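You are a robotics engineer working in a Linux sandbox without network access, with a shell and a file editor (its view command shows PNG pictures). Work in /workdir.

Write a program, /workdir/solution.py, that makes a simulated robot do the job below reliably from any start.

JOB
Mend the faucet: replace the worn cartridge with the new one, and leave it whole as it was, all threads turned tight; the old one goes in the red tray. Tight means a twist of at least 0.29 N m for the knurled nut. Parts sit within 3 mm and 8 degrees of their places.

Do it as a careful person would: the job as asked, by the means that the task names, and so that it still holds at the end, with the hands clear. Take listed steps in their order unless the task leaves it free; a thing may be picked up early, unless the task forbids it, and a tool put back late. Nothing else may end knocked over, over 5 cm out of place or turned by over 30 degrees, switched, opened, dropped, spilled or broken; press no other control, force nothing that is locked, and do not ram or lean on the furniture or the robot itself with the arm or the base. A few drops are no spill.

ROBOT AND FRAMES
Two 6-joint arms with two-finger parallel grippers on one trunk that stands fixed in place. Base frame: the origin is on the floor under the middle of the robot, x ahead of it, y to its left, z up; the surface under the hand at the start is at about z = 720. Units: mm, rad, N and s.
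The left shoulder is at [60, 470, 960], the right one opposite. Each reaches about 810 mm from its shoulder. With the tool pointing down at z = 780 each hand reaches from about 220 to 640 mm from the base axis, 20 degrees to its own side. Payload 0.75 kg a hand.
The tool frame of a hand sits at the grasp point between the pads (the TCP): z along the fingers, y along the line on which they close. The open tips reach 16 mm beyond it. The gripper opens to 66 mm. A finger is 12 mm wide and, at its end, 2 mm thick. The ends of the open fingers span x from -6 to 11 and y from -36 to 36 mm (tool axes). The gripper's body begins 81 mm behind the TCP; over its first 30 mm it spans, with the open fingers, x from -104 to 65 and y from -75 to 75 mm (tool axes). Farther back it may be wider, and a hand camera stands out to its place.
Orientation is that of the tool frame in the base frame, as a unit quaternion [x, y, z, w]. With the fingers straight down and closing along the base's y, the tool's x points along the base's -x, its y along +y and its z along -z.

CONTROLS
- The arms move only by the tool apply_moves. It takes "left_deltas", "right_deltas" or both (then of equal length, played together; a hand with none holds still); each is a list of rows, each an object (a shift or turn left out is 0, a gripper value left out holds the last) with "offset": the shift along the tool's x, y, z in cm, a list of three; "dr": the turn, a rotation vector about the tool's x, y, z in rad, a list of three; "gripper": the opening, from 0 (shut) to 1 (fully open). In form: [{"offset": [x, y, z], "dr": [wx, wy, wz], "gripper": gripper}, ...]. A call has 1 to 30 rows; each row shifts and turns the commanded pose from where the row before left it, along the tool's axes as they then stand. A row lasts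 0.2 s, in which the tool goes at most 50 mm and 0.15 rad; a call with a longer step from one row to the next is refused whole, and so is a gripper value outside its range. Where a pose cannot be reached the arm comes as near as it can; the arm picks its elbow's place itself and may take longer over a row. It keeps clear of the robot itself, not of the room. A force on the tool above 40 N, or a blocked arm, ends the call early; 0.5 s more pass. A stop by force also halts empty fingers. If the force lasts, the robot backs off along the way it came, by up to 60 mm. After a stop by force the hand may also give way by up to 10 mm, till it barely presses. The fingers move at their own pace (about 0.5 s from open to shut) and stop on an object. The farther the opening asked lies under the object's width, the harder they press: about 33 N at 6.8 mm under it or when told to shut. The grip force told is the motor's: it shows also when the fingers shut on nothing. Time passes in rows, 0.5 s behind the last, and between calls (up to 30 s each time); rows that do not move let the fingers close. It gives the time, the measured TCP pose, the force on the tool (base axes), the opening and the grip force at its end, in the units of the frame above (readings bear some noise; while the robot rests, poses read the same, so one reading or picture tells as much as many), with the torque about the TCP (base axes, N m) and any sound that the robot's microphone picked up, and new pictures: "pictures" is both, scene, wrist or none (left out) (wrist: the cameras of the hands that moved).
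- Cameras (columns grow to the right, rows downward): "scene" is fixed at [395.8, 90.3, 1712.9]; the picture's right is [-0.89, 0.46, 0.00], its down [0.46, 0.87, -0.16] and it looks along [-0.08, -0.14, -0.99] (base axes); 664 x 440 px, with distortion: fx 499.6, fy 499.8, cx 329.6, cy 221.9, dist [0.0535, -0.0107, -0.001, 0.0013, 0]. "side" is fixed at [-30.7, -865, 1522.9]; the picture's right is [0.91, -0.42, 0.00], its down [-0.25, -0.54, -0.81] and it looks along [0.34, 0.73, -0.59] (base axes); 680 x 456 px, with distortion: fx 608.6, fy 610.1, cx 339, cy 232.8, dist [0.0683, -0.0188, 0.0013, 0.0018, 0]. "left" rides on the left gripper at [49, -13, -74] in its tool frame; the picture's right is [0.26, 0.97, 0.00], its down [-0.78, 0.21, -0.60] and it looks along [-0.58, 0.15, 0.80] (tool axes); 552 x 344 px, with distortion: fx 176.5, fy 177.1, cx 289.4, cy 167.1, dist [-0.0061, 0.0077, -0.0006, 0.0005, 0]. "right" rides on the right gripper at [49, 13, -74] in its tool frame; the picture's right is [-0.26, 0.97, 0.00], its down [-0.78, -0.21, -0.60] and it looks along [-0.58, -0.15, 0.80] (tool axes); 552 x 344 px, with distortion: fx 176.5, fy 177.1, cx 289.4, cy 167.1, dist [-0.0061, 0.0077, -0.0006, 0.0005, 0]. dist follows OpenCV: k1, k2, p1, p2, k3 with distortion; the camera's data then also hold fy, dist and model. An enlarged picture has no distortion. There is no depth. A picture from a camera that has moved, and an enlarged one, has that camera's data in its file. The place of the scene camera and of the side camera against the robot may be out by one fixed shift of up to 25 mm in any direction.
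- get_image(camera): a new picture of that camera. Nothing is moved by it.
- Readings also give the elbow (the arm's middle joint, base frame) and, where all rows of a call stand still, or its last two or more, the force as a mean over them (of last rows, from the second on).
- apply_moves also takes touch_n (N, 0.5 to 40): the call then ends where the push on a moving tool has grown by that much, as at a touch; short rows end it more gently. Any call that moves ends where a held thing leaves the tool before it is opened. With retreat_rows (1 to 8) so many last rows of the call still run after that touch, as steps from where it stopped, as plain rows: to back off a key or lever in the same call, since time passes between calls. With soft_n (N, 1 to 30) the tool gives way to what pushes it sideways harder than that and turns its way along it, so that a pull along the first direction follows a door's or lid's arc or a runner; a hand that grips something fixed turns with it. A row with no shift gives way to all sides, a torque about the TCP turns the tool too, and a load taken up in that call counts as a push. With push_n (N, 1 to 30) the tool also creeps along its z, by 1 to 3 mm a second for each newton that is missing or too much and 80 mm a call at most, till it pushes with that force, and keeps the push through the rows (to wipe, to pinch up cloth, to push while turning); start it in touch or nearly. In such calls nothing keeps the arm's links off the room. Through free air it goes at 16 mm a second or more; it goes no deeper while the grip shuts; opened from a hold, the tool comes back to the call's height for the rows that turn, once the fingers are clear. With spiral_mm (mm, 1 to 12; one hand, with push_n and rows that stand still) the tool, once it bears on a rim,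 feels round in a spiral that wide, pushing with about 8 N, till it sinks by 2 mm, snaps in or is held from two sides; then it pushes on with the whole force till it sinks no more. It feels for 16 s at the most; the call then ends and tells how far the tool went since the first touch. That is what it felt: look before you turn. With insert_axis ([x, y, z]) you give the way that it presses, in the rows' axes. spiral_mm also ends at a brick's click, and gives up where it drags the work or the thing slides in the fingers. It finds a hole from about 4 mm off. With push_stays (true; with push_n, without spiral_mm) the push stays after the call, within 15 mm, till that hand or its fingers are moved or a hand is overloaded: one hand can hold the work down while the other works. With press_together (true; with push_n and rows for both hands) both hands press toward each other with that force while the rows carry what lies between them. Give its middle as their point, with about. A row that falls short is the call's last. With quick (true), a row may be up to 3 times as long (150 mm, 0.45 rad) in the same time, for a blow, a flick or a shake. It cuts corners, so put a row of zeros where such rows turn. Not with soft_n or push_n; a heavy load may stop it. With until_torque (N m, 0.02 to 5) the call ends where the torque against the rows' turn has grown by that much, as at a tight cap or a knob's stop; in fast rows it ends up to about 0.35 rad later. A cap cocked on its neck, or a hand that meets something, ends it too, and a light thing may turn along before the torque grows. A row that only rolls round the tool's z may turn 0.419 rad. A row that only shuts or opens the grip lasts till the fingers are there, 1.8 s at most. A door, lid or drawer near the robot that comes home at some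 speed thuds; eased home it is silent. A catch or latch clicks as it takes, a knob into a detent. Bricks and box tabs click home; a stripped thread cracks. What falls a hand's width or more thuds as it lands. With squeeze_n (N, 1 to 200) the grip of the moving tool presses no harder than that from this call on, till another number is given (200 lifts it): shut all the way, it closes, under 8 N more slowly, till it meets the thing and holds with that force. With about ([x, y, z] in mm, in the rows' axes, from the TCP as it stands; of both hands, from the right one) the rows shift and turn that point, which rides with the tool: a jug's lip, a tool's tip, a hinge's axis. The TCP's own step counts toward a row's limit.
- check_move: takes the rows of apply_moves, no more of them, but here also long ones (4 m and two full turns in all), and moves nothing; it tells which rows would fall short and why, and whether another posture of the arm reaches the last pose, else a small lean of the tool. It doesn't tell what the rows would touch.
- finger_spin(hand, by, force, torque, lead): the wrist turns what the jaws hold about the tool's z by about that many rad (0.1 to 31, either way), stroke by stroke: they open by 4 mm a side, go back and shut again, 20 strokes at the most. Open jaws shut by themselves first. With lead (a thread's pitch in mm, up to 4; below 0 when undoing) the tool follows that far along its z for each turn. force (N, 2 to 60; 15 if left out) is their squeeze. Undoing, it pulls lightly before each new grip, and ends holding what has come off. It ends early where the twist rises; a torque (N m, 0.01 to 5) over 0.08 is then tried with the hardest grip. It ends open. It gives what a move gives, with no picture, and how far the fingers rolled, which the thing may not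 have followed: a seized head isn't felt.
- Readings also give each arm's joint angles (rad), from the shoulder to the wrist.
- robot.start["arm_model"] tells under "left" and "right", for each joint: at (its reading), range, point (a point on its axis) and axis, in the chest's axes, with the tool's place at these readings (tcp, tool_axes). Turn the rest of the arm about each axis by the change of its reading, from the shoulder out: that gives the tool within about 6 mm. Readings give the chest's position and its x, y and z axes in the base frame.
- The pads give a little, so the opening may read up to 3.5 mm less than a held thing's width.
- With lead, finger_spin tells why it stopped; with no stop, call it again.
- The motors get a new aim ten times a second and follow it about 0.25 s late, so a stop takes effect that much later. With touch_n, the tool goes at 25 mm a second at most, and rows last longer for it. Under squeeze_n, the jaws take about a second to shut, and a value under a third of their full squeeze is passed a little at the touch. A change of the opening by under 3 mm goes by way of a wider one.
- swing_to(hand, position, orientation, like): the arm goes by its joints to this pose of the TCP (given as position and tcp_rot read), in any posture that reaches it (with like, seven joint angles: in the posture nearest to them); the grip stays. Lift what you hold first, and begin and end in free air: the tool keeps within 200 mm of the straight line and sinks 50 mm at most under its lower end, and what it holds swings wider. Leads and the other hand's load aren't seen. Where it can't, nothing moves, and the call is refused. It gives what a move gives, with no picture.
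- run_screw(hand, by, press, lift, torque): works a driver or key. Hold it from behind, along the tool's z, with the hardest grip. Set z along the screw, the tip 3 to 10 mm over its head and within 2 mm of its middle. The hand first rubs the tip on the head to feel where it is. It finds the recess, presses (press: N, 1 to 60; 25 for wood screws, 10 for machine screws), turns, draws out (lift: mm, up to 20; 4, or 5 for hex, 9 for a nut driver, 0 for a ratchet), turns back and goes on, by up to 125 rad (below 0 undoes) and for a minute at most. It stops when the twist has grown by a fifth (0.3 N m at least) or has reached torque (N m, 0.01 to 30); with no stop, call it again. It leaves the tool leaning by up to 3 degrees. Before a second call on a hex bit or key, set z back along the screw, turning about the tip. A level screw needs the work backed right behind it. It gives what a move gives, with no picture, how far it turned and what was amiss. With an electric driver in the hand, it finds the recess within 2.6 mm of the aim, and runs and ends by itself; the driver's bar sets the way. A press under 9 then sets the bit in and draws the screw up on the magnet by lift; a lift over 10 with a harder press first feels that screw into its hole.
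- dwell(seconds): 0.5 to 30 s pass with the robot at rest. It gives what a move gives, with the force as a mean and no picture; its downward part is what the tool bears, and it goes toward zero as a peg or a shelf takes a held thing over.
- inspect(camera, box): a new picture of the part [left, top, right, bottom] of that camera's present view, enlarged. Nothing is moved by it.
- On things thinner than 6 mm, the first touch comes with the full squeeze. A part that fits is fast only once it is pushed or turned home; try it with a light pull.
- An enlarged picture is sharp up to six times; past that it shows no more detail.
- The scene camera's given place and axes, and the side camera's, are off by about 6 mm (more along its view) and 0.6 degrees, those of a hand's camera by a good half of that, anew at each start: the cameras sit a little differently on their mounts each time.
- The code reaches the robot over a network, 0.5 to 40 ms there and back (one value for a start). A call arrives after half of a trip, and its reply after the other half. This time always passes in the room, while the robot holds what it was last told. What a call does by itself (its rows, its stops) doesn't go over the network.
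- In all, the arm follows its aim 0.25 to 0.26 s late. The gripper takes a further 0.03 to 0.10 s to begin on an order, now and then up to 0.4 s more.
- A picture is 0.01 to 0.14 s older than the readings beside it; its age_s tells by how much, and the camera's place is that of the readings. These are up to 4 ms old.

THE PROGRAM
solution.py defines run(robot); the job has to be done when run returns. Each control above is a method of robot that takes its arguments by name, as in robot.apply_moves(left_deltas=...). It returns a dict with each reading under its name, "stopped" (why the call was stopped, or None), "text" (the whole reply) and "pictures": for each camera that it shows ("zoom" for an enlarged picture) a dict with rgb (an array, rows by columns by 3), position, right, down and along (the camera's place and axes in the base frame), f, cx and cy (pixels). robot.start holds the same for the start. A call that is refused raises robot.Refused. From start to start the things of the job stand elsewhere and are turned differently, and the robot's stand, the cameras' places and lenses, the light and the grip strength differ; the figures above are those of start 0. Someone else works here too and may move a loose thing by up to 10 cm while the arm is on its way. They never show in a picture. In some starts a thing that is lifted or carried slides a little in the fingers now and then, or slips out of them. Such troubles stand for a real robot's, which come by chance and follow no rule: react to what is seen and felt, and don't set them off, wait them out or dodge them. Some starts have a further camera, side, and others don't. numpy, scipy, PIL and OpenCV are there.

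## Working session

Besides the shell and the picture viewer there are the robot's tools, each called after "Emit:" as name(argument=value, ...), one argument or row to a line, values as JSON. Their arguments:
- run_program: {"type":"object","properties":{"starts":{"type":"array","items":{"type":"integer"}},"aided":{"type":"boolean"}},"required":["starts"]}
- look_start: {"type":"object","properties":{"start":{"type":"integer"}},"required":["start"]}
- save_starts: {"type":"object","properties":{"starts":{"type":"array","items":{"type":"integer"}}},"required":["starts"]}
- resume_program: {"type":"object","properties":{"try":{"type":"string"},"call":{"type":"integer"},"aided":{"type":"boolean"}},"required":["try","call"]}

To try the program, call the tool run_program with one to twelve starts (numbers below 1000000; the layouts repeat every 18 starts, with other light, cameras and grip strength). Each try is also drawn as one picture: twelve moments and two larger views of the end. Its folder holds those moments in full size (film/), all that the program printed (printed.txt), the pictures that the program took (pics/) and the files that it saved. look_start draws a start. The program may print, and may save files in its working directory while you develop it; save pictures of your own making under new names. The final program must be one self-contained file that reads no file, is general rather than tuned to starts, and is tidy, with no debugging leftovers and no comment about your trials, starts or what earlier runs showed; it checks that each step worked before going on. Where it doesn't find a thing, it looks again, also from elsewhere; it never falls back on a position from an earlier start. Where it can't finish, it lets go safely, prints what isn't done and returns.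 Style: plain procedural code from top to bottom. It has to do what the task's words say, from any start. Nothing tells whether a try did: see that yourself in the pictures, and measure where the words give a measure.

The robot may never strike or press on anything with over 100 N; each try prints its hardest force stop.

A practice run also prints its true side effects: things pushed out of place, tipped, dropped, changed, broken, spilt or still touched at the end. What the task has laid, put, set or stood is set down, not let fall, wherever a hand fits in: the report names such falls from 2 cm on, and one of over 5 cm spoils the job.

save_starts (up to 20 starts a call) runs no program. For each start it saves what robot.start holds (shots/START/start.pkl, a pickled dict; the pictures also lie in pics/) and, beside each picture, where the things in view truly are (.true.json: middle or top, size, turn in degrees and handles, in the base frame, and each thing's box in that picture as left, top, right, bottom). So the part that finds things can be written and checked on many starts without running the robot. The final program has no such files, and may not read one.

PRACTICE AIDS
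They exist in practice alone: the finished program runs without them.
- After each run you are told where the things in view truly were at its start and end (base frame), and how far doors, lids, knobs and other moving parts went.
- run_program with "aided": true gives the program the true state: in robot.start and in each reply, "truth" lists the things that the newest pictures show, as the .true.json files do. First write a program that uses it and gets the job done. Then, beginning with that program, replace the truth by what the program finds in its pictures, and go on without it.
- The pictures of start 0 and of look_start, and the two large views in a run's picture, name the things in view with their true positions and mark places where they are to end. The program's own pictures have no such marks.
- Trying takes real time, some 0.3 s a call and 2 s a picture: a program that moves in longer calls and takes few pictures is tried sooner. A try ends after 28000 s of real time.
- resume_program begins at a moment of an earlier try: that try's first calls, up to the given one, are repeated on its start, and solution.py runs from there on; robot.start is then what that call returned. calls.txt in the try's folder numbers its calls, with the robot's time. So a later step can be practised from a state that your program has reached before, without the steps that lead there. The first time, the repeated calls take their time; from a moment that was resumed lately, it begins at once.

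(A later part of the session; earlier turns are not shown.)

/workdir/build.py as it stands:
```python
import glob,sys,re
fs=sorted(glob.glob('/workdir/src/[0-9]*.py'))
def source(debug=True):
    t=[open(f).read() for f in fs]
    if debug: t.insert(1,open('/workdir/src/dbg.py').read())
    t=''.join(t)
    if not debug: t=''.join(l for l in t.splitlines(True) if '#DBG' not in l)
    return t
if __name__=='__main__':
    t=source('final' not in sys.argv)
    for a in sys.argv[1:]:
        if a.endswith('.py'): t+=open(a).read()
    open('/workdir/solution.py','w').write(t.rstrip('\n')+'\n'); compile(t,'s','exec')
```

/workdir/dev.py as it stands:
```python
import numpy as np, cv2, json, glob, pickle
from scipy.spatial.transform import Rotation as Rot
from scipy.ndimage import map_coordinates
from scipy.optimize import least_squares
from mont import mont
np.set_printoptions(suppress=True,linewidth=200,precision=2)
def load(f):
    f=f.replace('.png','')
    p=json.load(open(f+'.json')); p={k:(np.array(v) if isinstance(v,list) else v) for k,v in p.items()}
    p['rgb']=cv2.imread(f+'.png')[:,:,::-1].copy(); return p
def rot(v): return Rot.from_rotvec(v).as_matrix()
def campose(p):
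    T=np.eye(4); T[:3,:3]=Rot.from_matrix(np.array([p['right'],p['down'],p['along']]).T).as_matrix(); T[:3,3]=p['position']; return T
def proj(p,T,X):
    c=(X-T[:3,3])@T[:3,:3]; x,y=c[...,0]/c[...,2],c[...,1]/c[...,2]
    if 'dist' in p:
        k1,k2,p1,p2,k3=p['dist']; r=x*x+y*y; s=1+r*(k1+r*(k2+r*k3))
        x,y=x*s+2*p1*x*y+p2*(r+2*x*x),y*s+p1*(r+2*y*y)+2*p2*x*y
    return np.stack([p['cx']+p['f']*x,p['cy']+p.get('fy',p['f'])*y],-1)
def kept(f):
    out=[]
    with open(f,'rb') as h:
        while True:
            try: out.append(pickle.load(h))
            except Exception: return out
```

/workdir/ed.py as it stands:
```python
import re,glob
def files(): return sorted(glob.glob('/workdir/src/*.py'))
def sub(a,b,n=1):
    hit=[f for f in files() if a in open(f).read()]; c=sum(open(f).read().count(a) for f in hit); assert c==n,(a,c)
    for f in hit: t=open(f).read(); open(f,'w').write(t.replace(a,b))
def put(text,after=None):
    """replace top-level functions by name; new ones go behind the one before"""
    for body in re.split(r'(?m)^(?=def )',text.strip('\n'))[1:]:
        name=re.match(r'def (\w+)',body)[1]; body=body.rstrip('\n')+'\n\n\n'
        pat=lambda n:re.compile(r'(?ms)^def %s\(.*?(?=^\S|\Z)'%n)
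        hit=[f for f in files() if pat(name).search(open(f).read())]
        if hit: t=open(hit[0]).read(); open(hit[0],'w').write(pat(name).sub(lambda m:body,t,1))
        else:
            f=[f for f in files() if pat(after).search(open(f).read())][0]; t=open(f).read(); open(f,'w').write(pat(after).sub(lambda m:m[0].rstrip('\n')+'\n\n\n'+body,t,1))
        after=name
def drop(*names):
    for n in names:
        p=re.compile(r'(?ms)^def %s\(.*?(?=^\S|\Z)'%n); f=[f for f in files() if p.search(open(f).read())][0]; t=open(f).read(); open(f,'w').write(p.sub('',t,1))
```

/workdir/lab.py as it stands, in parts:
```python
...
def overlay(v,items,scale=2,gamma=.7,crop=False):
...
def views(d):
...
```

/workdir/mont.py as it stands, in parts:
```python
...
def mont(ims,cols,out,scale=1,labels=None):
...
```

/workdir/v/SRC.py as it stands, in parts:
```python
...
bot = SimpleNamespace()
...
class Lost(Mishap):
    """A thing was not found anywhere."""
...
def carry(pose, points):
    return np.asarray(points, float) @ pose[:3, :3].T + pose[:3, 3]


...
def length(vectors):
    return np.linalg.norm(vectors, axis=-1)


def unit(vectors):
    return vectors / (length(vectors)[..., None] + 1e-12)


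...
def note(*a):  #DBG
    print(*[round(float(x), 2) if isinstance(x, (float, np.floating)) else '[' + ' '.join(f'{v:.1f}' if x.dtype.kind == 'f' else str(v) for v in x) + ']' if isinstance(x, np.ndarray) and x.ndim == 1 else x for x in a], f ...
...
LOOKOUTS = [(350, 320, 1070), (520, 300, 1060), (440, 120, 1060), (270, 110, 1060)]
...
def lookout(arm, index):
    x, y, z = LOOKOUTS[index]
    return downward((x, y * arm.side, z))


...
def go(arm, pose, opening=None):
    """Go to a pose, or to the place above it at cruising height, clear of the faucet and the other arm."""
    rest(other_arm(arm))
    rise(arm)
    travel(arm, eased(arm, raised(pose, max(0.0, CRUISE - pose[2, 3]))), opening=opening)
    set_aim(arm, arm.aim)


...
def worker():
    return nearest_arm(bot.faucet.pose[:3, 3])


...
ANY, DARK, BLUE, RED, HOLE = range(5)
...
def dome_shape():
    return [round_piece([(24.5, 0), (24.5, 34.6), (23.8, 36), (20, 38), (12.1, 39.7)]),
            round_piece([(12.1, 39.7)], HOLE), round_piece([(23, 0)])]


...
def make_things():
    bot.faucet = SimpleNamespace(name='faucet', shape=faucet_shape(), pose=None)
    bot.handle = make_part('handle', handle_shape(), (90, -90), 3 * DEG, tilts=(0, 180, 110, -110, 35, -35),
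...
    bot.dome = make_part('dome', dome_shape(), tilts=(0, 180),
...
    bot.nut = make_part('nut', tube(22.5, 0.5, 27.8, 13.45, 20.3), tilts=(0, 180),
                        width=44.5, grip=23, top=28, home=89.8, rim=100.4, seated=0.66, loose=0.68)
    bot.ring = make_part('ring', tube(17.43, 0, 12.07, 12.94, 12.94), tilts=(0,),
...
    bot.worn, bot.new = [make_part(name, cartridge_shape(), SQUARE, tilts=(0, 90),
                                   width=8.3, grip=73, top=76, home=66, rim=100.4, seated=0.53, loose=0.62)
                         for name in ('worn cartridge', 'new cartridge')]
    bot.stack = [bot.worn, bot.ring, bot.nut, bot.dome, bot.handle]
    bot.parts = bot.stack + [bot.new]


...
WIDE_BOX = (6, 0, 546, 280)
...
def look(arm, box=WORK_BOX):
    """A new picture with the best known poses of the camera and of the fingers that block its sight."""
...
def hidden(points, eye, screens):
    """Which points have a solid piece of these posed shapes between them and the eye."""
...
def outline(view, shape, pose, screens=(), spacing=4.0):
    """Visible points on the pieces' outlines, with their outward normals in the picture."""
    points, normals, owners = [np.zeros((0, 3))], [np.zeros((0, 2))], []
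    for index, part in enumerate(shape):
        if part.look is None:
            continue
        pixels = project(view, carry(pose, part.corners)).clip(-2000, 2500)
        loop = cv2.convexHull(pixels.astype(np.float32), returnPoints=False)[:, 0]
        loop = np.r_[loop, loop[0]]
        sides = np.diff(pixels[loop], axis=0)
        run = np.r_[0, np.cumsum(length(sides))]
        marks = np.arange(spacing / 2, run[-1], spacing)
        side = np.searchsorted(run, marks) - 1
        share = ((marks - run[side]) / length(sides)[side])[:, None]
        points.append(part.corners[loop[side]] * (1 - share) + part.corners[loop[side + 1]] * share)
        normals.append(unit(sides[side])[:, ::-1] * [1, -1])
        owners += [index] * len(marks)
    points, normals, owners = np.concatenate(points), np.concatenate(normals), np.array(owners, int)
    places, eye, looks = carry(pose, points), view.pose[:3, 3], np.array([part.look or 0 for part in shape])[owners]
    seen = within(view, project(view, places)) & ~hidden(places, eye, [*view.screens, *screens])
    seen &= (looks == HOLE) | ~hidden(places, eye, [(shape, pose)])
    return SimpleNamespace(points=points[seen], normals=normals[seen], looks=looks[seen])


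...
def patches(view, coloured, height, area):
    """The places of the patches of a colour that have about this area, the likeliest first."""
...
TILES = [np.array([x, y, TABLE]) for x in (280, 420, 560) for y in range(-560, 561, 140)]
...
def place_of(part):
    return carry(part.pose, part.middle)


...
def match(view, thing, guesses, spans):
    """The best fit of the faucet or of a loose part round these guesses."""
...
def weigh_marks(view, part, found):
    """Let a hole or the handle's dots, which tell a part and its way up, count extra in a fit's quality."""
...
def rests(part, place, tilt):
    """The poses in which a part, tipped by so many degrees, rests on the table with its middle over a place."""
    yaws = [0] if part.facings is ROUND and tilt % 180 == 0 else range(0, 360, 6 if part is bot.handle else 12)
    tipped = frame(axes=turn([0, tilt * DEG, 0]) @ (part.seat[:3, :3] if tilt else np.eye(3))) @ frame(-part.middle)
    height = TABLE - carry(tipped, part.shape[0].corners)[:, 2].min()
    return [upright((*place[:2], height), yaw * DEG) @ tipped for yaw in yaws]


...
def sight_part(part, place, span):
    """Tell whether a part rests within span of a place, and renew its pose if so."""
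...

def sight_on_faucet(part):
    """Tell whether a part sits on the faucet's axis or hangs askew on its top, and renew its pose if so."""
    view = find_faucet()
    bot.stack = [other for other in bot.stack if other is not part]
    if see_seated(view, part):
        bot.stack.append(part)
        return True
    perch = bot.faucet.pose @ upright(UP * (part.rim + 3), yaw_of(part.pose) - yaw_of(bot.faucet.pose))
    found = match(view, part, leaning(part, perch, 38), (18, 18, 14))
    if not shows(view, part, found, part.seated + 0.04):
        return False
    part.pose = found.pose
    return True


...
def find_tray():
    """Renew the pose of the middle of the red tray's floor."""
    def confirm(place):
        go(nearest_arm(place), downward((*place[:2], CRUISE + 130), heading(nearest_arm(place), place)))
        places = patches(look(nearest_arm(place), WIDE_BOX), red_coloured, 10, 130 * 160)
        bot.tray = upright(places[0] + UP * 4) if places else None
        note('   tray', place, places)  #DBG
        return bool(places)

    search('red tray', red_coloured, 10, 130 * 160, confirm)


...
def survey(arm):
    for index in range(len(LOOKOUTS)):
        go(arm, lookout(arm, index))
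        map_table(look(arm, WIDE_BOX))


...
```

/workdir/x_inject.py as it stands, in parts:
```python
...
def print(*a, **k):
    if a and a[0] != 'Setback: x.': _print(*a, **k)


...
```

```bash
cd /workdir && cat > e8.py <<'E'
from ed import *
sub('''    seen &= (looks == HOLE) | ~hidden(places, eye, [(shape, pose)])
''','''    end_on = abs(unit(eye - pose[:3, 3]) @ pose[:3, 2]) > 0.6
    seen &= end_on & (looks == HOLE) | ~hidden(places, eye, [(shape, pose)])
''')
sub("dome_shape(), tilts=(0, 180)","dome_shape(), tilts=(0, 180, 90)")
sub("20.3), tilts=(0, 180)","20.3), tilts=(0, 180, 90)")
put('''
def search(coloured, height, area, confirm):
    """Look over the table from one lookout after another; tell whether confirm accepts a patch of this colour."""
    for index in list(range(len(LOOKOUTS))) * 2:
        for arm in bot.arms:
            go(arm, lookout(arm, index))
            if any(confirm(place) for place in patches(look(arm, WIDE_BOX), coloured, height, area)[:2]):
                return True
    return False


def take_stock(spare):
    """Find the faucet, the spare part and the free places on the table."""
    if not search(plate_coloured, 12, 130 * 150, study_faucet):
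        raise Lost('the faucet was not found')
    if not search(blue_coloured, 40, 38 * 38, lambda place: sight_part(spare, place, 25)):
        comb_table(spare, bot.faucet.pose[:3, 3])
    survey(worker())
''')
put('''
def comb_table(part, place):
    """Look for a part all over the table, outward from a place."""
    if not any(sight_part(part, tile, 80) for tile in sorted(TILES, key=lambda tile: length(tile - place))):
        raise Lost(f'the {part.name} was not found')


def find_part(part):
    """Renew the pose of a part, wherever it has got to."""
    note('== find', part.name, bot.reply['t'])  #DBG
    place = place_of(part)
    if length((place - bot.faucet.pose[:3, 3])[:2]) < 45 and sight_on_faucet(part):
        return
    if not (sight_part(part, place, 15) or sight_part(part, place, 105)):
        comb_table(part, place)
''','sight_on_faucet')
sub('''    search('red tray', red_coloured, 10, 130 * 160, confirm)
''','''    if not search(red_coloured, 10, 130 * 160, confirm):
        raise Lost('the red tray was not found')
''')
E
python3 e8.py; cat > g12.py <<'E'
import lab
from lab import *
lab.note=lab.trace_fit=lambda *a:None; ims=[];L=[]
for s,name,xy,n0 in ((72,'dome',(370,-301),40),(74,'nut',(435,-562),150)):
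    V,get=views(f'runs/033_start{s}'); F=kept(f'runs/033_start{s}/fits.pkl'); p=getattr(bot,name); seen=set(); fl=[]
    for n,nm,f,args in F:
        if nm!=name or n in seen or n<n0 or 'sight_part' not in V[n][5]: continue
        t=[t for k,t in V[n][4].items() if name in k]
        if t and t[0]['tilt']<60: continue
        seen.add(n); v=get(n); lab.screens_for=lambda *a: args[2]; place=carry(args[0][0],p.middle)
        inside=np.abs(place[:2]-xy).max()<args[1][0]+8
        if not inside and len(fl)>14: continue
        g=weigh_marks(v,p,match(v,p,rests(p,place,90),args[1]))
        if inside:
            print(s,n,args[1],round(g.quality,2),carry(g.pose,p.middle).round())
            im=overlay(v,[g],scale=3,crop=True); kk=300/max(im.shape[:2]); im=cv2.resize(im,None,fx=kk,fy=kk,interpolation=cv2.INTER_AREA); o=np.zeros((302,302,3),np.uint8); o[:im.shape[0],:im.shape[1]]=im; ims.append(o); L.append(f'{n} {g.quality:.2f}')
        else: fl.append(g.quality)
    print('false',np.sort(fl).round(2))
mont(ims[:8],4,'v/a.png',1,L[:8])
E
python3 g12.py
```

```text
72 45 (105, 105, 0) 0.79 [ 377. -302.  744.]
72 46 (8, 8, 8) 0.69 [ 381. -302.  736.]
72 48 (80, 80, 0) 0.56 [ 365. -290.  736.]
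72 49 (8, 8, 8) 0.71 [ 380. -303.  736.]
72 54 (8, 8, 8) 0.55 [ 357. -292.  742.]
false [0.36 0.38 0.43 0.45 0.46 0.5  0.52 0.54 0.65 0.69 0.75 0.76 0.78 0.82 0.86]
74 204 (80, 80, 0) 0.89 [ 377. -565.  740.]
false [0.43 0.43 0.47 0.47 0.49 0.51 0.59 0.6  0.62 0.63 0.66 0.71 0.71 0.73 0.8 ]
```

View /workdir/v/a.png

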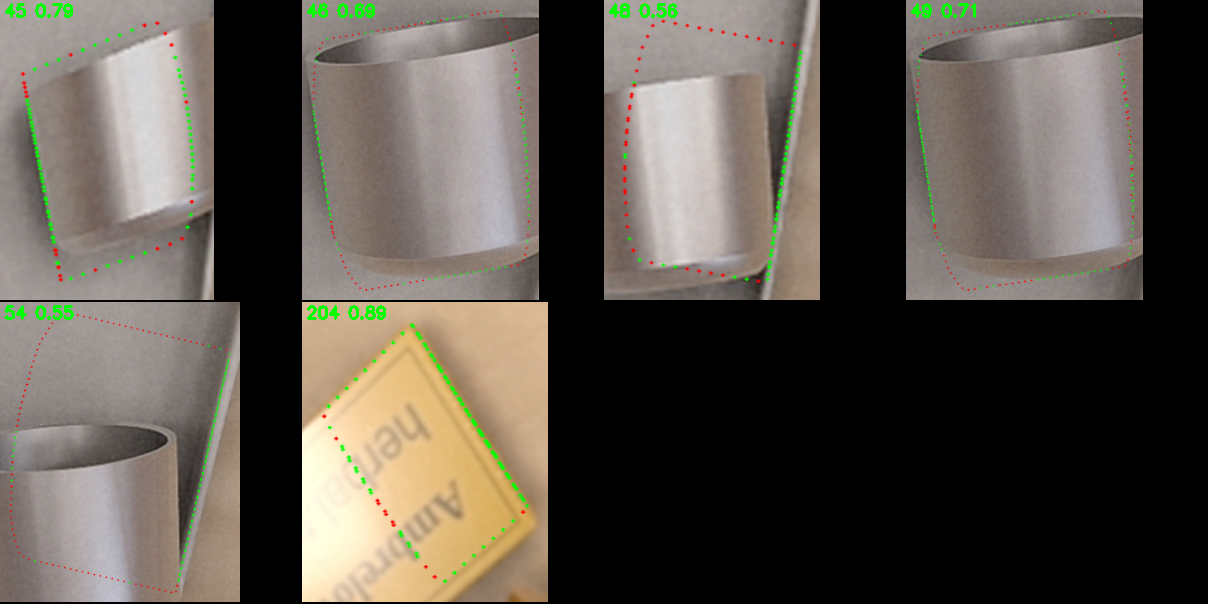

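```bash
cd /workdir && ls src && wc -l src/* && grep -n "tilts\|end_on" src/*.py && cat e8.py && cat build.py
```

```text
00_head.py
10_arm.py
15_moves.py
20_shapes.py
30_vision.py
40_survey.py
45_calibrate.py
50_seeing.py
55_handling.py
60_job.py
dbg.py
   92 src/00_head.py
  270 src/10_arm.py
   38 src/15_moves.py
  106 src/20_shapes.py
  209 src/30_vision.py
   57 src/40_survey.py
  104 src/45_calibrate.py
  242 src/50_seeing.py
  287 src/55_handling.py
  247 src/60_job.py
   24 src/dbg.py
 1676 total
src/20_shapes.py:83:    tilts: the angles, in degrees, at which it may come to rest on the table.
src/20_shapes.py:92:    bot.handle = make_part('handle', handle_shape(), (90, -90), 3 * DEG, tilts=(0, 180, 110, -110, 35, -35),
src/20_shapes.py:94:    bot.dome = make_part('dome', dome_shape(), tilts=(0, 180, 90),
src/20_shapes.py:96:    bot.nut = make_part('nut', tube(22.5, 0.5, 27.8, 13.45, 20.3), tilts=(0, 180, 90),
src/20_shapes.py:98:    bot.ring = make_part('ring', tube(17.43, 0, 12.07, 12.94, 12.94), tilts=(0,),
src/20_shapes.py:100:    bot.worn, bot.new = [make_part(name, cartridge_shape(), SQUARE, tilts=(0, 90),
src/30_vision.py:98:    end_on = abs(unit(eye - pose[:3, 3]) @ pose[:3, 2]) > 0.6
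src/30_vision.py:99:    seen &= end_on & (looks == HOLE) | ~hidden(places, eye, [(shape, pose)])
src/50_seeing.py:168:    for tilt in part.tilts:
from ed import *
sub('''    seen &= (looks == HOLE) | ~hidden(places, eye, [(shape, pose)])
''','''    end_on = abs(unit(eye - pose[:3, 3]) @ pose[:3, 2]) > 0.6
    seen &= end_on & (looks == HOLE) | ~hidden(places, eye, [(shape, pose)])
''')
sub("dome_shape(), tilts=(0, 180)","dome_shape(), tilts=(0, 180, 90)")
sub("20.3), tilts=(0, 180)","20.3), tilts=(0, 180, 90)")
put('''
def search(coloured, height, area, confirm):
    """Look over the table from one lookout after another; tell whether confirm accepts a patch of this colour."""
    for index in list(range(len(LOOKOUTS))) * 2:
        for arm in bot.arms:
            go(arm, lookout(arm, index))
            if any(confirm(place) for place in patches(look(arm, WIDE_BOX), coloured, height, area)[:2]):
                return True
    return False


def take_stock(spare):
    """Find the faucet, the spare part and the free places on the table."""
    if not search(plate_coloured, 12, 130 * 150, study_faucet):
        raise Lost('the faucet was not found')
    if not search(blue_coloured, 40, 38 * 38, lambda place: sight_part(spare, place, 25)):
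        comb_table(spare, bot.faucet.pose[:3, 3])
    survey(worker())
''')
put('''
def comb_table(part, place):
    """Look for a part all over the table, outward from a place."""
    if not any(sight_part(part, tile, 80) for tile in sorted(TILES, key=lambda tile: length(tile - place))):
        raise Lost(f'the {part.name} was not found')


def find_part(part):
    """Renew the pose of a part, wherever it has got to."""
    note('== find', part.name, bot.reply['t'])  #DBG
    place = place_of(part)
    if length((place - bot.faucet.pose[:3, 3])[:2]) < 45 and sight_on_faucet(part):
        return
    if not (sight_part(part, place, 15) or sight_part(part, place, 105)):
        comb_table(part, place)
''','sight_on_faucet')
sub('''    search('red tray', red_coloured, 10, 130 * 160, confirm)
''','''    if not search(red_coloured, 10, 130 * 160, confirm):
        raise Lost('the red tray was not found')
''')
import glob,sys,re
fs=sorted(glob.glob('/workdir/src/[0-9]*.py'))
def source(debug=True):
    t=[open(f).read() for f in fs]
    if debug: t.insert(1,open('/workdir/src/dbg.py').read())
    t=''.join(t)
    if not debug: t=''.join(l for l in t.splitlines(True) if '#DBG' not in l)
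    return t
if __name__=='__main__':
    t=source('final' not in sys.argv)
    for a in sys.argv[1:]:
        if a.endswith('.py'): t+=open(a).read()
    open('/workdir/solution.py','w').write(t.rstrip('\n')+'\n'); compile(t,'s','exec')
```

```bash
cd /workdir && cat > e9.py <<'EOF'
from ed import *
sub('''    end_on = abs(unit(eye - pose[:3, 3]) @ pose[:3, 2]) > 0.6
    seen &= end_on & (looks == HOLE) | ~hidden(places, eye, [(shape, pose)])
''','''    seen &= (looks == HOLE) | ~hidden(places, eye, [(shape, pose)])
''')
sub("dome_shape(), tilts=(0, 180, 90)","dome_shape(), tilts=(0, 180)")
sub("20.3), tilts=(0, 180, 90)","20.3), tilts=(0, 180)")
EOF
python3 e9.py && python3 build.py final && wc solution.py && sed -n 1,520p solution.py
```

```text
 1617  8838 69480 solution.py
"""Replace the cartridge of a faucet, guided by the hand cameras.

Lengths are in mm and angles in rad. A pose is a 4 x 4 matrix.
"""
from types import SimpleNamespace

import cv2
import numpy as np
from scipy import ndimage
from scipy.optimize import least_squares
from scipy.spatial import ConvexHull
from scipy.spatial.transform import Rotation

TABLE = 720.0
PLATFORM_EDGE = np.array([190.0, 0.0, 833.0])
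UP = np.array([0.0, 0.0, 1.0])
DEG = np.pi / 180

bot = SimpleNamespace()


class Mishap(Exception):
    """A step did not work."""


class Lost(Mishap):
    """A thing was not found anywhere."""


# ---------------------------------------------------------------- geometry

def turn(vector):
    return Rotation.from_rotvec(vector).as_matrix()


def turn_vector(matrix):
    return Rotation.from_matrix(matrix).as_rotvec()


def frame(place=(0, 0, 0), axes=np.eye(3)):
    pose = np.eye(4)
    pose[:3, :3] = axes
    pose[:3, 3] = place
    return pose


def upright(place, yaw=0.0):
    return frame(place, turn(UP * yaw))


def downward(place, yaw=0.0):
    """A tool pose with the fingers down and the camera facing along yaw."""
    return frame(place, turn(UP * yaw) @ np.diag([-1.0, 1.0, -1.0]))


def raised(pose, height):
    return frame(UP * height) @ pose


def inverse(pose):
    return frame(-pose[:3, :3].T @ pose[:3, 3], pose[:3, :3].T)


def carry(pose, points):
    return np.asarray(points, float) @ pose[:3, :3].T + pose[:3, 3]


def difference(pose, other):
    """The shift and the turn, in base axes, that lead from other to pose."""
    return np.r_[pose[:3, 3] - other[:3, 3], turn_vector(pose[:3, :3] @ other[:3, :3].T)]


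def yaw_of(pose):
    return np.arctan2(-pose[0, 1], pose[1, 1])


def tilt_of(pose):
    return np.arccos(np.clip(pose[2, 2], -1, 1))


def wrap(angle):
    return (angle + np.pi) % (2 * np.pi) - np.pi


def length(vectors):
    return np.linalg.norm(vectors, axis=-1)


def unit(vectors):
    return vectors / (length(vectors)[..., None] + 1e-12)


# -------------------------------------------------------------------- arms
# The joints are soft and have friction. A joint's lag is its reading minus its aim; it
# only follows the aim once the lag has reached one end of its play.

JOINTS = [0, 1, 3, 4, 5, 6]
SHOULDER_STIFFNESS = 110e3
LEAST_ELBOW = 0.37
CRUISE = TABLE + 202
MEETING = np.array([340.0, 0.0, 1010.0])
LOOKOUTS = [(350, 320, 1070), (520, 300, 1060), (440, 120, 1060), (270, 110, 1060)]


def make_arm(name):
    model = bot.reply['arm_model'][name]
    chest = np.array(bot.reply['chest position'], float)
    tool = frame(chest + model['tcp'], Rotation.from_matrix(np.array(model['tool_axes']).T).as_matrix())
    points = np.array(model['point'], float)[JOINTS] + chest
    axes = unit(np.array(model['axis'], float)[JOINTS])
    points[5], axes[5] = tool[:3, 3], tool[:3, 2] * np.sign(axes[5] @ tool[:3, 2])
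    return SimpleNamespace(
        name=name, side=1 if name == 'left' else -1, points=points, axes=axes, tool=tool,
        zero=np.array(model['at'])[JOINTS], roll_limit=model['range'][6][1], shoulder=points[1],
        span=length(points[2] - points[1]) + length(points[4] - points[2]),
        wrist=carry(inverse(tool), points[4]), offsets=np.zeros(6), fix=np.eye(4), part=None)


def chain(arm, joints, tip=np.eye(4)):
    """The pose of a frame on the tool at these joint angles by the maker's model, and its Jacobian."""
    pose, axes, points = np.eye(4), [], []
    for axis, point, step in zip(arm.axes, arm.points, turn(arm.axes * (joints - arm.zero)[:, None])):
        axes.append(pose[:3, :3] @ axis)
        points.append(carry(pose, point))
        pose = pose @ frame(point - step @ point, step)
    pose = pose @ arm.tool @ tip
    return pose, np.c_[np.cross(axes, pose[:3, 3] - np.array(points)), axes].T


def heading(arm, place):
    return np.arctan2(place[1] - arm.shoulder[1], place[0] - arm.shoulder[0])


def solve(arm, pose, joints=None):
    """The model's joint angles for a tool pose, with the elbow up."""
    if joints is None:
        out = heading(arm, carry(pose, arm.wrist))
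        joints = np.array([-arm.side * out, 0.6, 1.3, 0.0, 1.2, -arm.side * wrap(out - yaw_of(pose))])
    for _ in range(60):
        now, jacobian = chain(arm, joints)
        step = np.linalg.lstsq(jacobian, difference(pose, now), rcond=None)[0]
        joints = joints + step / max(1.0, np.abs(step).max() / 0.25)
        if np.abs(step).max() < 1e-5:
            break
    return joints


def tool_pose(arm, joints=None):
    """Where the fingers truly are at these joint readings."""
    return chain(arm, (arm.joints if joints is None else joints) + arm.offsets)[0] @ arm.fix


def joints_for(arm, pose, near=None):
    return solve(arm, pose @ inverse(arm.fix), None if near is None else near + arm.offsets) - arm.offsets


def slack(arm, pose):
    """How far the arm is from being stretched at this pose."""
    return arm.span - length(carry(pose @ inverse(arm.fix), arm.wrist) - arm.shoulder)


def eased(arm, pose, least=28.0):
    """The pose, leant outward about the point to steer by as far as it takes to leave the arm some slack."""
    pivot = (pose @ foot(arm))[:3, 3]
    lean = frame(pivot, turn(unit(np.cross(pivot - arm.shoulder, UP)) * 0.25 * DEG)) @ frame(-pivot)
    for _ in range(200):
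        if slack(arm, pose) >= least:
            return pose
        pose = lean @ pose
    raise Mishap(f'the {arm.name} arm does not reach that far')


def play(arm):
    """The lags at which the joints follow their aims forward and back."""
    return np.array([-2, 1, -2, -3, -4, -3]) / 1000, np.array([2, 7 + 0.07 * arm.out, 16, 3, 4, 3]) / 1000


def lag_for(arm, lag, step, least):
    """The lag at which the joints that are to make this step have overcome their friction."""
    forward, back = play(arm)
    return np.where(step > least, np.minimum(lag, forward), np.where(step < -least, np.maximum(lag, back), lag))


def sag(arm):
    """How far the tool hangs below its aim, as an angle at the shoulder: now, on a free way down and on one up."""
    lag = arm.joints - arm.aim
    return lag[1] + lag[2] / 2, 0.002 + 4.5e-5 * max(0.0, arm.out - 400), 0.012 + 8e-5 * arm.out


def strain(arm):
    """How hard the tool pulls upward at the least; below zero, how hard it presses down."""
    now, down, up = sag(arm)
    return (now - np.clip(now, down - 0.009, up + 0.008)) * SHOULDER_STIFFNESS / arm.out


def take_readings(reply):
    """Note the joint angles, made finer by the tool's position."""
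    bot.reply = reply
    for arm in bot.arms:
        joints, place = np.array(reply[arm.name + '_joint angles'])[JOINTS], np.array(reply[arm.name + '_position'])
        pose, jacobian = chain(arm, joints)
        rates = jacobian[:3]
        arm.joints = joints + rates.T @ np.linalg.solve(rates @ rates.T + 150 ** 2 * np.eye(3), place - pose[:3, 3])
        arm.out = length((place - arm.shoulder)[:2])
        arm.width = reply[arm.name + '_width']


def send(arm, aims, opening=None, **options):
    """Lead the arm's aim through a list of joint angles; tell why it stopped, if it did."""
    path = [arm.aim]
    for aim in aims:
        aim = aim + max(0.0, LEAST_ELBOW - aim[2]) * np.array([0, -0.5, 1, 0, -0.5, 0])
        rolling = np.abs(aim - path[-1])[:5].max() < 1e-3
        step = difference(chain(arm, aim)[0], chain(arm, path[-1])[0])
        count = int(max(length(step[:3]) / 45, length(step[3:]) / (0.3 if rolling else 0.135))) + 1
        path += list(np.linspace(path[-1], aim, count + 1)[1:])
    for first in range(0, len(path) - 1, 30):
        poses = [chain(arm, aim)[0] for aim in path[first:first + 31]]
        steps = [inverse(before) @ after for before, after in zip(poses, poses[1:])]
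        rows = [{'offset': (step[:3, 3] / 10).round(6).tolist(), 'dr': turn_vector(step[:3, :3]).round(7).tolist()}
                for step in steps]
        if opening is not None:
            rows[0]['gripper'] = float(np.clip(opening / 66, 0, 1))
        take_readings(bot.robot.apply_moves(**{arm.name + '_deltas': rows}, **options))
        arm.aim, stopped = path[first + len(rows)], bot.reply['stopped']
        if stopped:
            set_aim(arm, arm.joints - np.mean(play(arm), axis=0))
        if arm.part and (arm.width < arm.part.width / 2 or 'left the tool' in (stopped or '')):
            part, arm.part = arm.part, None
            part.pose = tool_pose(arm) @ arm.held
            raise Mishap(f'the {part.name} slipped out of the fingers')
        if stopped:
            return stopped
    return None


def set_aim(arm, aim):
    """The aim cannot be read, and rows only change it; this sets it outright."""
    pose, arm.aim = chain(arm, aim)[0], aim
    try:
        take_readings(bot.robot.swing_to(
            hand=arm.name, position=pose[:3, 3].tolist(), like=np.insert(aim, 2, 0.0).tolist(),
            orientation=Rotation.from_matrix(pose[:3, :3]).as_quat().tolist()))
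    except bot.robot.Refused as refusal:
        print(f'The {arm.name} arm keeps its aim: {refusal}')


def set_fingers(arm, opening):
    send(arm, [arm.aim], opening)


def relax(arm):
    """Stop pressing and pulling."""
    send(arm, [arm.joints - np.mean(play(arm), axis=0)])


def roll(arm, angle, step=0.25, **options):
    """Turn the last joint, clockwise as seen from above."""
    end = arm.aim - np.eye(6)[5] * arm.side * angle
    return send(arm, np.linspace(arm.aim, end, int(abs(angle) / step) + 2)[1:], **options)


def travel(arm, pose, pace=32.0, opening=None):
    """Move the tool along a straight line through free air."""
    pose = eased(arm, pose, 10)
    for pace in (pace, pace / 2, pace / 4):
        start, origin = arm.joints, tool_pose(arm)
        change = joints_for(arm, pose) - start
        way = pose[:3, 3] - origin[:3, 3]
        angle = abs(change[0] - change[5]) + abs(change[3]) + abs(change[[1, 2, 4]].sum())
        count = int(max(length(way) / pace, angle / 0.11, abs(change[2]) / 0.1)) + 3
        least = min(slack(arm, origin), slack(arm, pose)) - 0.5
        shares = np.cumsum(np.r_[0.5, np.ones(count - 3), 0.6, 0.3, 0.1])
        joints, lag, aims = start, arm.joints - arm.aim, []
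        for share in shares / shares[-1]:
            guess = start + share * change
            between = frame(origin[:3, 3] + share * way, tool_pose(arm, guess)[:3, :3])
            step = joints_for(arm, eased(arm, between, least), guess) - joints
            joints, lag = joints + step, lag_for(arm, lag, step, 0.0005)
            aims += [joints - lag] if aims else [start - lag, joints - lag]
        if not send(arm, aims, opening):
            return
    raise Mishap(f'the {arm.name} arm is blocked')


def foot(arm):
    """The point to steer by, in the tool frame: the foot of the held part, or else the grasp point."""
    return frame(arm.held[:3, 3]) if arm.part else np.eye(4)


def error_to(arm, pose):
    """The shift and turn to a pose, which leans as far as the reach asks for it at the present height."""
    now = tool_pose(arm) @ foot(arm)
    rise = (pose @ foot(arm) - now)[2, 3]
    return difference(raised(eased(arm, raised(pose, -rise), 4), rise) @ foot(arm), now)


def nudge(arm, pose, rise):
    """One small step that changes the height by rise and steers the rest toward the pose."""
    error = error_to(arm, pose)
    jacobian = chain(arm, arm.joints + arm.offsets, arm.fix @ foot(arm))[1]
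    ways = np.eye(6)[:, [0, 1, 4, 5]]
    ways[2, 1] = 0.5
    step = ways @ np.linalg.solve(jacobian[[0, 1, 2, 5]] @ ways, [0.7 * error[0], 0.7 * error[1], rise, 0.7 * error[5]])
    tilt = (error - jacobian @ step)[3:5]
    righting = np.linalg.solve(jacobian, np.r_[0, 0, 0, 0.5 * unit(tilt) * max(0, length(tilt) - 0.008), 0])
    step += righting / max(1.0, np.abs(righting).max() / 0.02)
    step /= max(1.0, np.abs(step).max() / 0.04)
    forward, back = play(arm)
    spare = np.array([0.008, 1.0, 0.2, 0.012, 0.02, 0.03])
    start = arm.joints - np.clip(arm.joints - arm.aim, forward - spare, back + spare)
    now, down, up = sag(arm)
    idle = up - now if rise > 0 else now - down
    if idle > 0.013:
        start[1] -= np.sign(rise) * (idle - 0.003)
    aims = np.linspace(start, start + step, int(abs(rise) / 2) + 2)
    send(arm, aims if np.abs(start - arm.aim).max() > 0.01 else aims[1:])


def settle(arm, pose, across=1.0, height=50.0, tries=6):
    """Nudge the tool to the pose in free air."""
    for _ in range(tries):
        error = error_to(arm, pose)
        if length(error[:2]) < across and abs(error[2]) < height and length(error[3:]) < 0.018 + across / 150:
            break
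        nudge(arm, pose, np.clip(0.5 * error[2], -2.5, 2.5) * (abs(error[2]) > height))


def creep(arm, pose, force, pace=3.0):
    """Go up or down to the pose in short steps; return what is left of the way when this force resists.

    A force above zero is a pull, on a way up; one below zero is a push, on a way down."""
    way, left = np.sign(force), np.inf
    for _ in range(70):
        before, left = left, way * error_to(arm, pose)[2]
        if left < 1.0 or strain(arm) / force > 1:
            break
        now, down, up = sag(arm)
        if before - left < 0.2 * pace and not down - 0.004 < now < up + 0.004:
            send(arm, [arm.aim - np.eye(6)[1] * way * pace / arm.out])
        else:
            nudge(arm, pose, way * min(pace, 0.7 * left + 0.7))
    return left


def wiggle(arm, radius, twist):
    """Circle and twist the wrist's aim, so that a lightly pressed part finds its way."""
    rates = chain(arm, arm.joints + arm.offsets)[1][[0, 1, 5], 3:]
    rows = np.arange(1, 31)
    swell = np.interp(rows, [0, 3, 25, 30], [0, 0.6, 1, 0])
    shifts = swell * np.array([radius * np.cos(0.65 * rows), radius * np.sin(0.65 * rows), twist * np.sin(0.4 * rows)])
    send(arm, arm.aim + np.c_[np.zeros((30, 3)), np.linalg.solve(rates, shifts).T])


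def rise(arm):
    pose = tool_pose(arm)
    if pose[2, 3] < CRUISE - 8:
        travel(arm, eased(arm, raised(pose, CRUISE - pose[2, 3])), 20)


def lookout(arm, index):
    x, y, z = LOOKOUTS[index]
    return downward((x, y * arm.side, z))


def rest(arm):
    """Take an arm up and out of the other one's way."""
    if length(difference(lookout(arm, 0), tool_pose(arm))[:3]) > 70:
        rise(arm)
        travel(arm, lookout(arm, 0))


def go(arm, pose, opening=None):
    """Go to a pose, or to the place above it at cruising height, clear of the faucet and the other arm."""
    rest(other_arm(arm))
    rise(arm)
    travel(arm, eased(arm, raised(pose, max(0.0, CRUISE - pose[2, 3]))), opening=opening)
    set_aim(arm, arm.aim)


def nearest_arm(place):
    return min(bot.arms, key=lambda arm: length(arm.shoulder - place))


def other_arm(arm):
    return bot.arms[arm is bot.arms[0]]


def worker():
    return nearest_arm(bot.faucet.pose[:3, 3])


# ------------------------------------------------------------------- shapes
# A shape is a list of convex pieces. A piece's look tells how its colour differs from what lies
# outside its outline. A hole shows from both ends; a piece with no look only hides things.

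ANY, DARK, BLUE, RED, HOLE = range(5)
CONTRASTS = np.array([[0, 0, 0], [-1, -1, -1], [-1, 0, 1], [1, -1, 0], [0, 0, 0]], np.float32)
ROUND = range(0, 360, 15)
SQUARE = range(0, 360, 90)


def piece(corners, look=ANY):
    corners = np.array(corners, float)
    faces = None
    if np.linalg.matrix_rank(corners - corners[0], 1e-3) == 3:
        faces = np.unique(ConvexHull(corners).equations.round(4), axis=0)
    return SimpleNamespace(corners=corners, faces=faces, look=look)


def round_piece(profile, look=ANY, middle=(0, 0)):
    """A body of revolution from (radius, height) pairs; one pair makes a disc."""
    angles = np.arange(48) * np.pi / 24
    return piece([(middle[0] + radius * np.cos(angle), middle[1] + radius * np.sin(angle), height)
                  for radius, height in profile for angle in angles], look)


def block(xs, ys, zs, look=ANY):
    return piece([(x, y, z) for x in xs for y in ys for z in zs], look)


def fingers(width, margin=0.0, reach=62.0):
    """Both fingers in the tool frame, from their tips back as far as reach."""
    shape = [piece([(3.0 + sign * (4.9 + margin + 0.195 * back), side * (width / 2 + out), 16.7 - back)
                    for back in (-margin, reach) for sign in (-1, 1)
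                    for out in (-margin / 2, 1.7 + margin + 0.436 * back)], DARK) for side in (-1, 1)]
    return shape + [block((-20, 9 + margin + 0.2 * reach), (-90, 90), (15.7 - reach, 17.7 - reach), None)]


def placed(shape, pose):
    return [piece(carry(pose, part.corners), part.look) for part in shape]


def tube(radius, bottom, top, bore, mouth):
    return [round_piece([(radius, bottom), (radius, top)]), round_piece([(radius, top)]),
            round_piece([(bore, top)], HOLE if mouth > bore else ANY), round_piece([(mouth, bottom)])]


def faucet_shape():
    """Plate, flange, body, washer, spout and collar. The spout points along y, the notch against x."""
    return [block((-65, 65), (-75, 75), (4.4, 12.4), DARK), round_piece([(28, 17.1)]),
            round_piece([(24, 13), (24, 85)], None), round_piece([(24.85, 85.2), (24.85, 86)], DARK),
            piece([(x, y, z + rise) for x in (-14, 14) for y, z in ((20, 55), (190, 85)) for rise in (-16, 16)], None),
            round_piece([(20, 86), (20, 100.4)], None), round_piece([(20, 100.4)]), round_piece([(18.35, 100.4)])]


def cartridge_shape():
    """Body, neck, square stem and lug."""
    return [round_piece([(17.5, 0), (17.5, 35.2)]), round_piece([(17.5, 23.7)]), round_piece([(17.5, 35.2)]),
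            round_piece([(12, 35.2), (12, 50.9)], None), round_piece([(12, 50.9)]),
            block((-4.3, 4.3), (-4.3, 4.3), (50, 76)), block((-4.3, 4.3), (-4.3, 4.3), [76]),
            block((-20, -16), (-2.6, 2.6), (25.7, 35.2))]


def dome_shape():
    return [round_piece([(24.5, 0), (24.5, 34.6), (23.8, 36), (20, 38), (12.1, 39.7)]),
            round_piece([(12.1, 39.7)], HOLE), round_piece([(23, 0)])]


def handle_shape():
    """Hub, lever, the two coloured dots, and the hub's underside with its socket."""
    dot = round_piece([(1, 28.8)]).corners * [3.77, 6.13, 1]
    return [round_piece([(21.3, 0), (21.3, 21.9), (20.25, 24.9), (19.3, 26.4)]),
            piece([(side * half, y, z + rise) for side in (-1, 1) for rise in (-0.8, 0.8)
                   for half, y, z in ((8.5, 17, 22.3), (8.05, 83.4, 34.7))]),
            piece(dot + [3.86, -3.5, 0], RED), piece(dot + [-3.86, -3.5, 0], BLUE),
            round_piece([(20.6, 0)]), block((-4.7, 4.7), (-4.7, 4.7), [0], DARK)]


def make_part(name, shape, facings=ROUND, droop=0.0, **figures):
    """width: what the fingers read when they hold it.
    grip, top: heights of the grasp point and of the gripped face's end above the part's foot.
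    home, rim: heights of its foot on the faucet when it is home and when it first meets its counterpart.
    seated, loose: the qualities of a fit that tell it from other things, on the faucet and on the table.
    tilts: the angles, in degrees, at which it may come to rest on the table.
    facings: the yaws, in degrees, at which the fingers can hold it, the best first."""
    return SimpleNamespace(name=name, shape=shape, facings=facings, pose=None, failed_lines=[],
                           seat=frame(UP * figures['home'], turn([-droop, 0, 0])),
                           middle=UP * shape[0].corners[:, 2].max() / 2, **figures)


def make_things():
    bot.faucet = SimpleNamespace(name='faucet', shape=faucet_shape(), pose=None)
    bot.handle = make_part('handle', handle_shape(), (90, -90), 3 * DEG, tilts=(0, 180, 110, -110, 35, -35),
                           width=42.5, grip=22, top=22, home=126, rim=142, seated=0.57, loose=0.7)
    bot.dome = make_part('dome', dome_shape(), tilts=(0, 180),
                         width=48.5, grip=29, top=35, home=86, rim=118, seated=0.7, loose=0.63)
    bot.nut = make_part('nut', tube(22.5, 0.5, 27.8, 13.45, 20.3), tilts=(0, 180),
                        width=44.5, grip=23, top=28, home=89.8, rim=100.4, seated=0.66, loose=0.68)
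    bot.ring = make_part('ring', tube(17.43, 0, 12.07, 12.94, 12.94), tilts=(0,),
                         width=34, grip=19, top=12, home=102, rim=117, seated=0.77, loose=0.66)
    bot.worn, bot.new = [make_part(name, cartridge_shape(), SQUARE, tilts=(0, 90),
                                   width=8.3, grip=73, top=76, home=66, rim=100.4, seated=0.53, loose=0.62)
                         for name in ('worn cartridge', 'new cartridge')]
    bot.stack = [bot.worn, bot.ring, bot.nut, bot.dome, bot.handle]
    bot.parts = bot.stack + [bot.new]


# ------------------------------------------------ fitting shapes to pictures

WIDE_BOX = (6, 0, 546, 280)
WORK_BOX = (110, 0, 470, 224)
FINGER_BOX = (130, 40, 450, 240)


def look(arm, box=WORK_BOX):
    """A new picture with the best known poses of the camera and of the fingers that block its sight."""
    reply = bot.robot.inspect(camera=arm.name, box=[int(side) for side in box])
    picture = reply['pictures']['zoom']
    arm.joints = solve(arm, camera_pose(picture) @ inverse(arm.given_mount), arm.joints)
    tool = tool_pose(arm)
    view = SimpleNamespace(
        image=np.asarray(picture['rgb'], np.float32), focal=picture['f'], arm=arm, joints=arm.joints,
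        centre=np.array([picture['cx'], picture['cy']]), tool=tool, pose=tool @ arm.mount,
        screens=[(fingers(arm.width, 1.2), tool)], maps=None)
    return view


def box_round(arm, place, radius):
    """The part of the hand camera's picture that holds a ball."""
```

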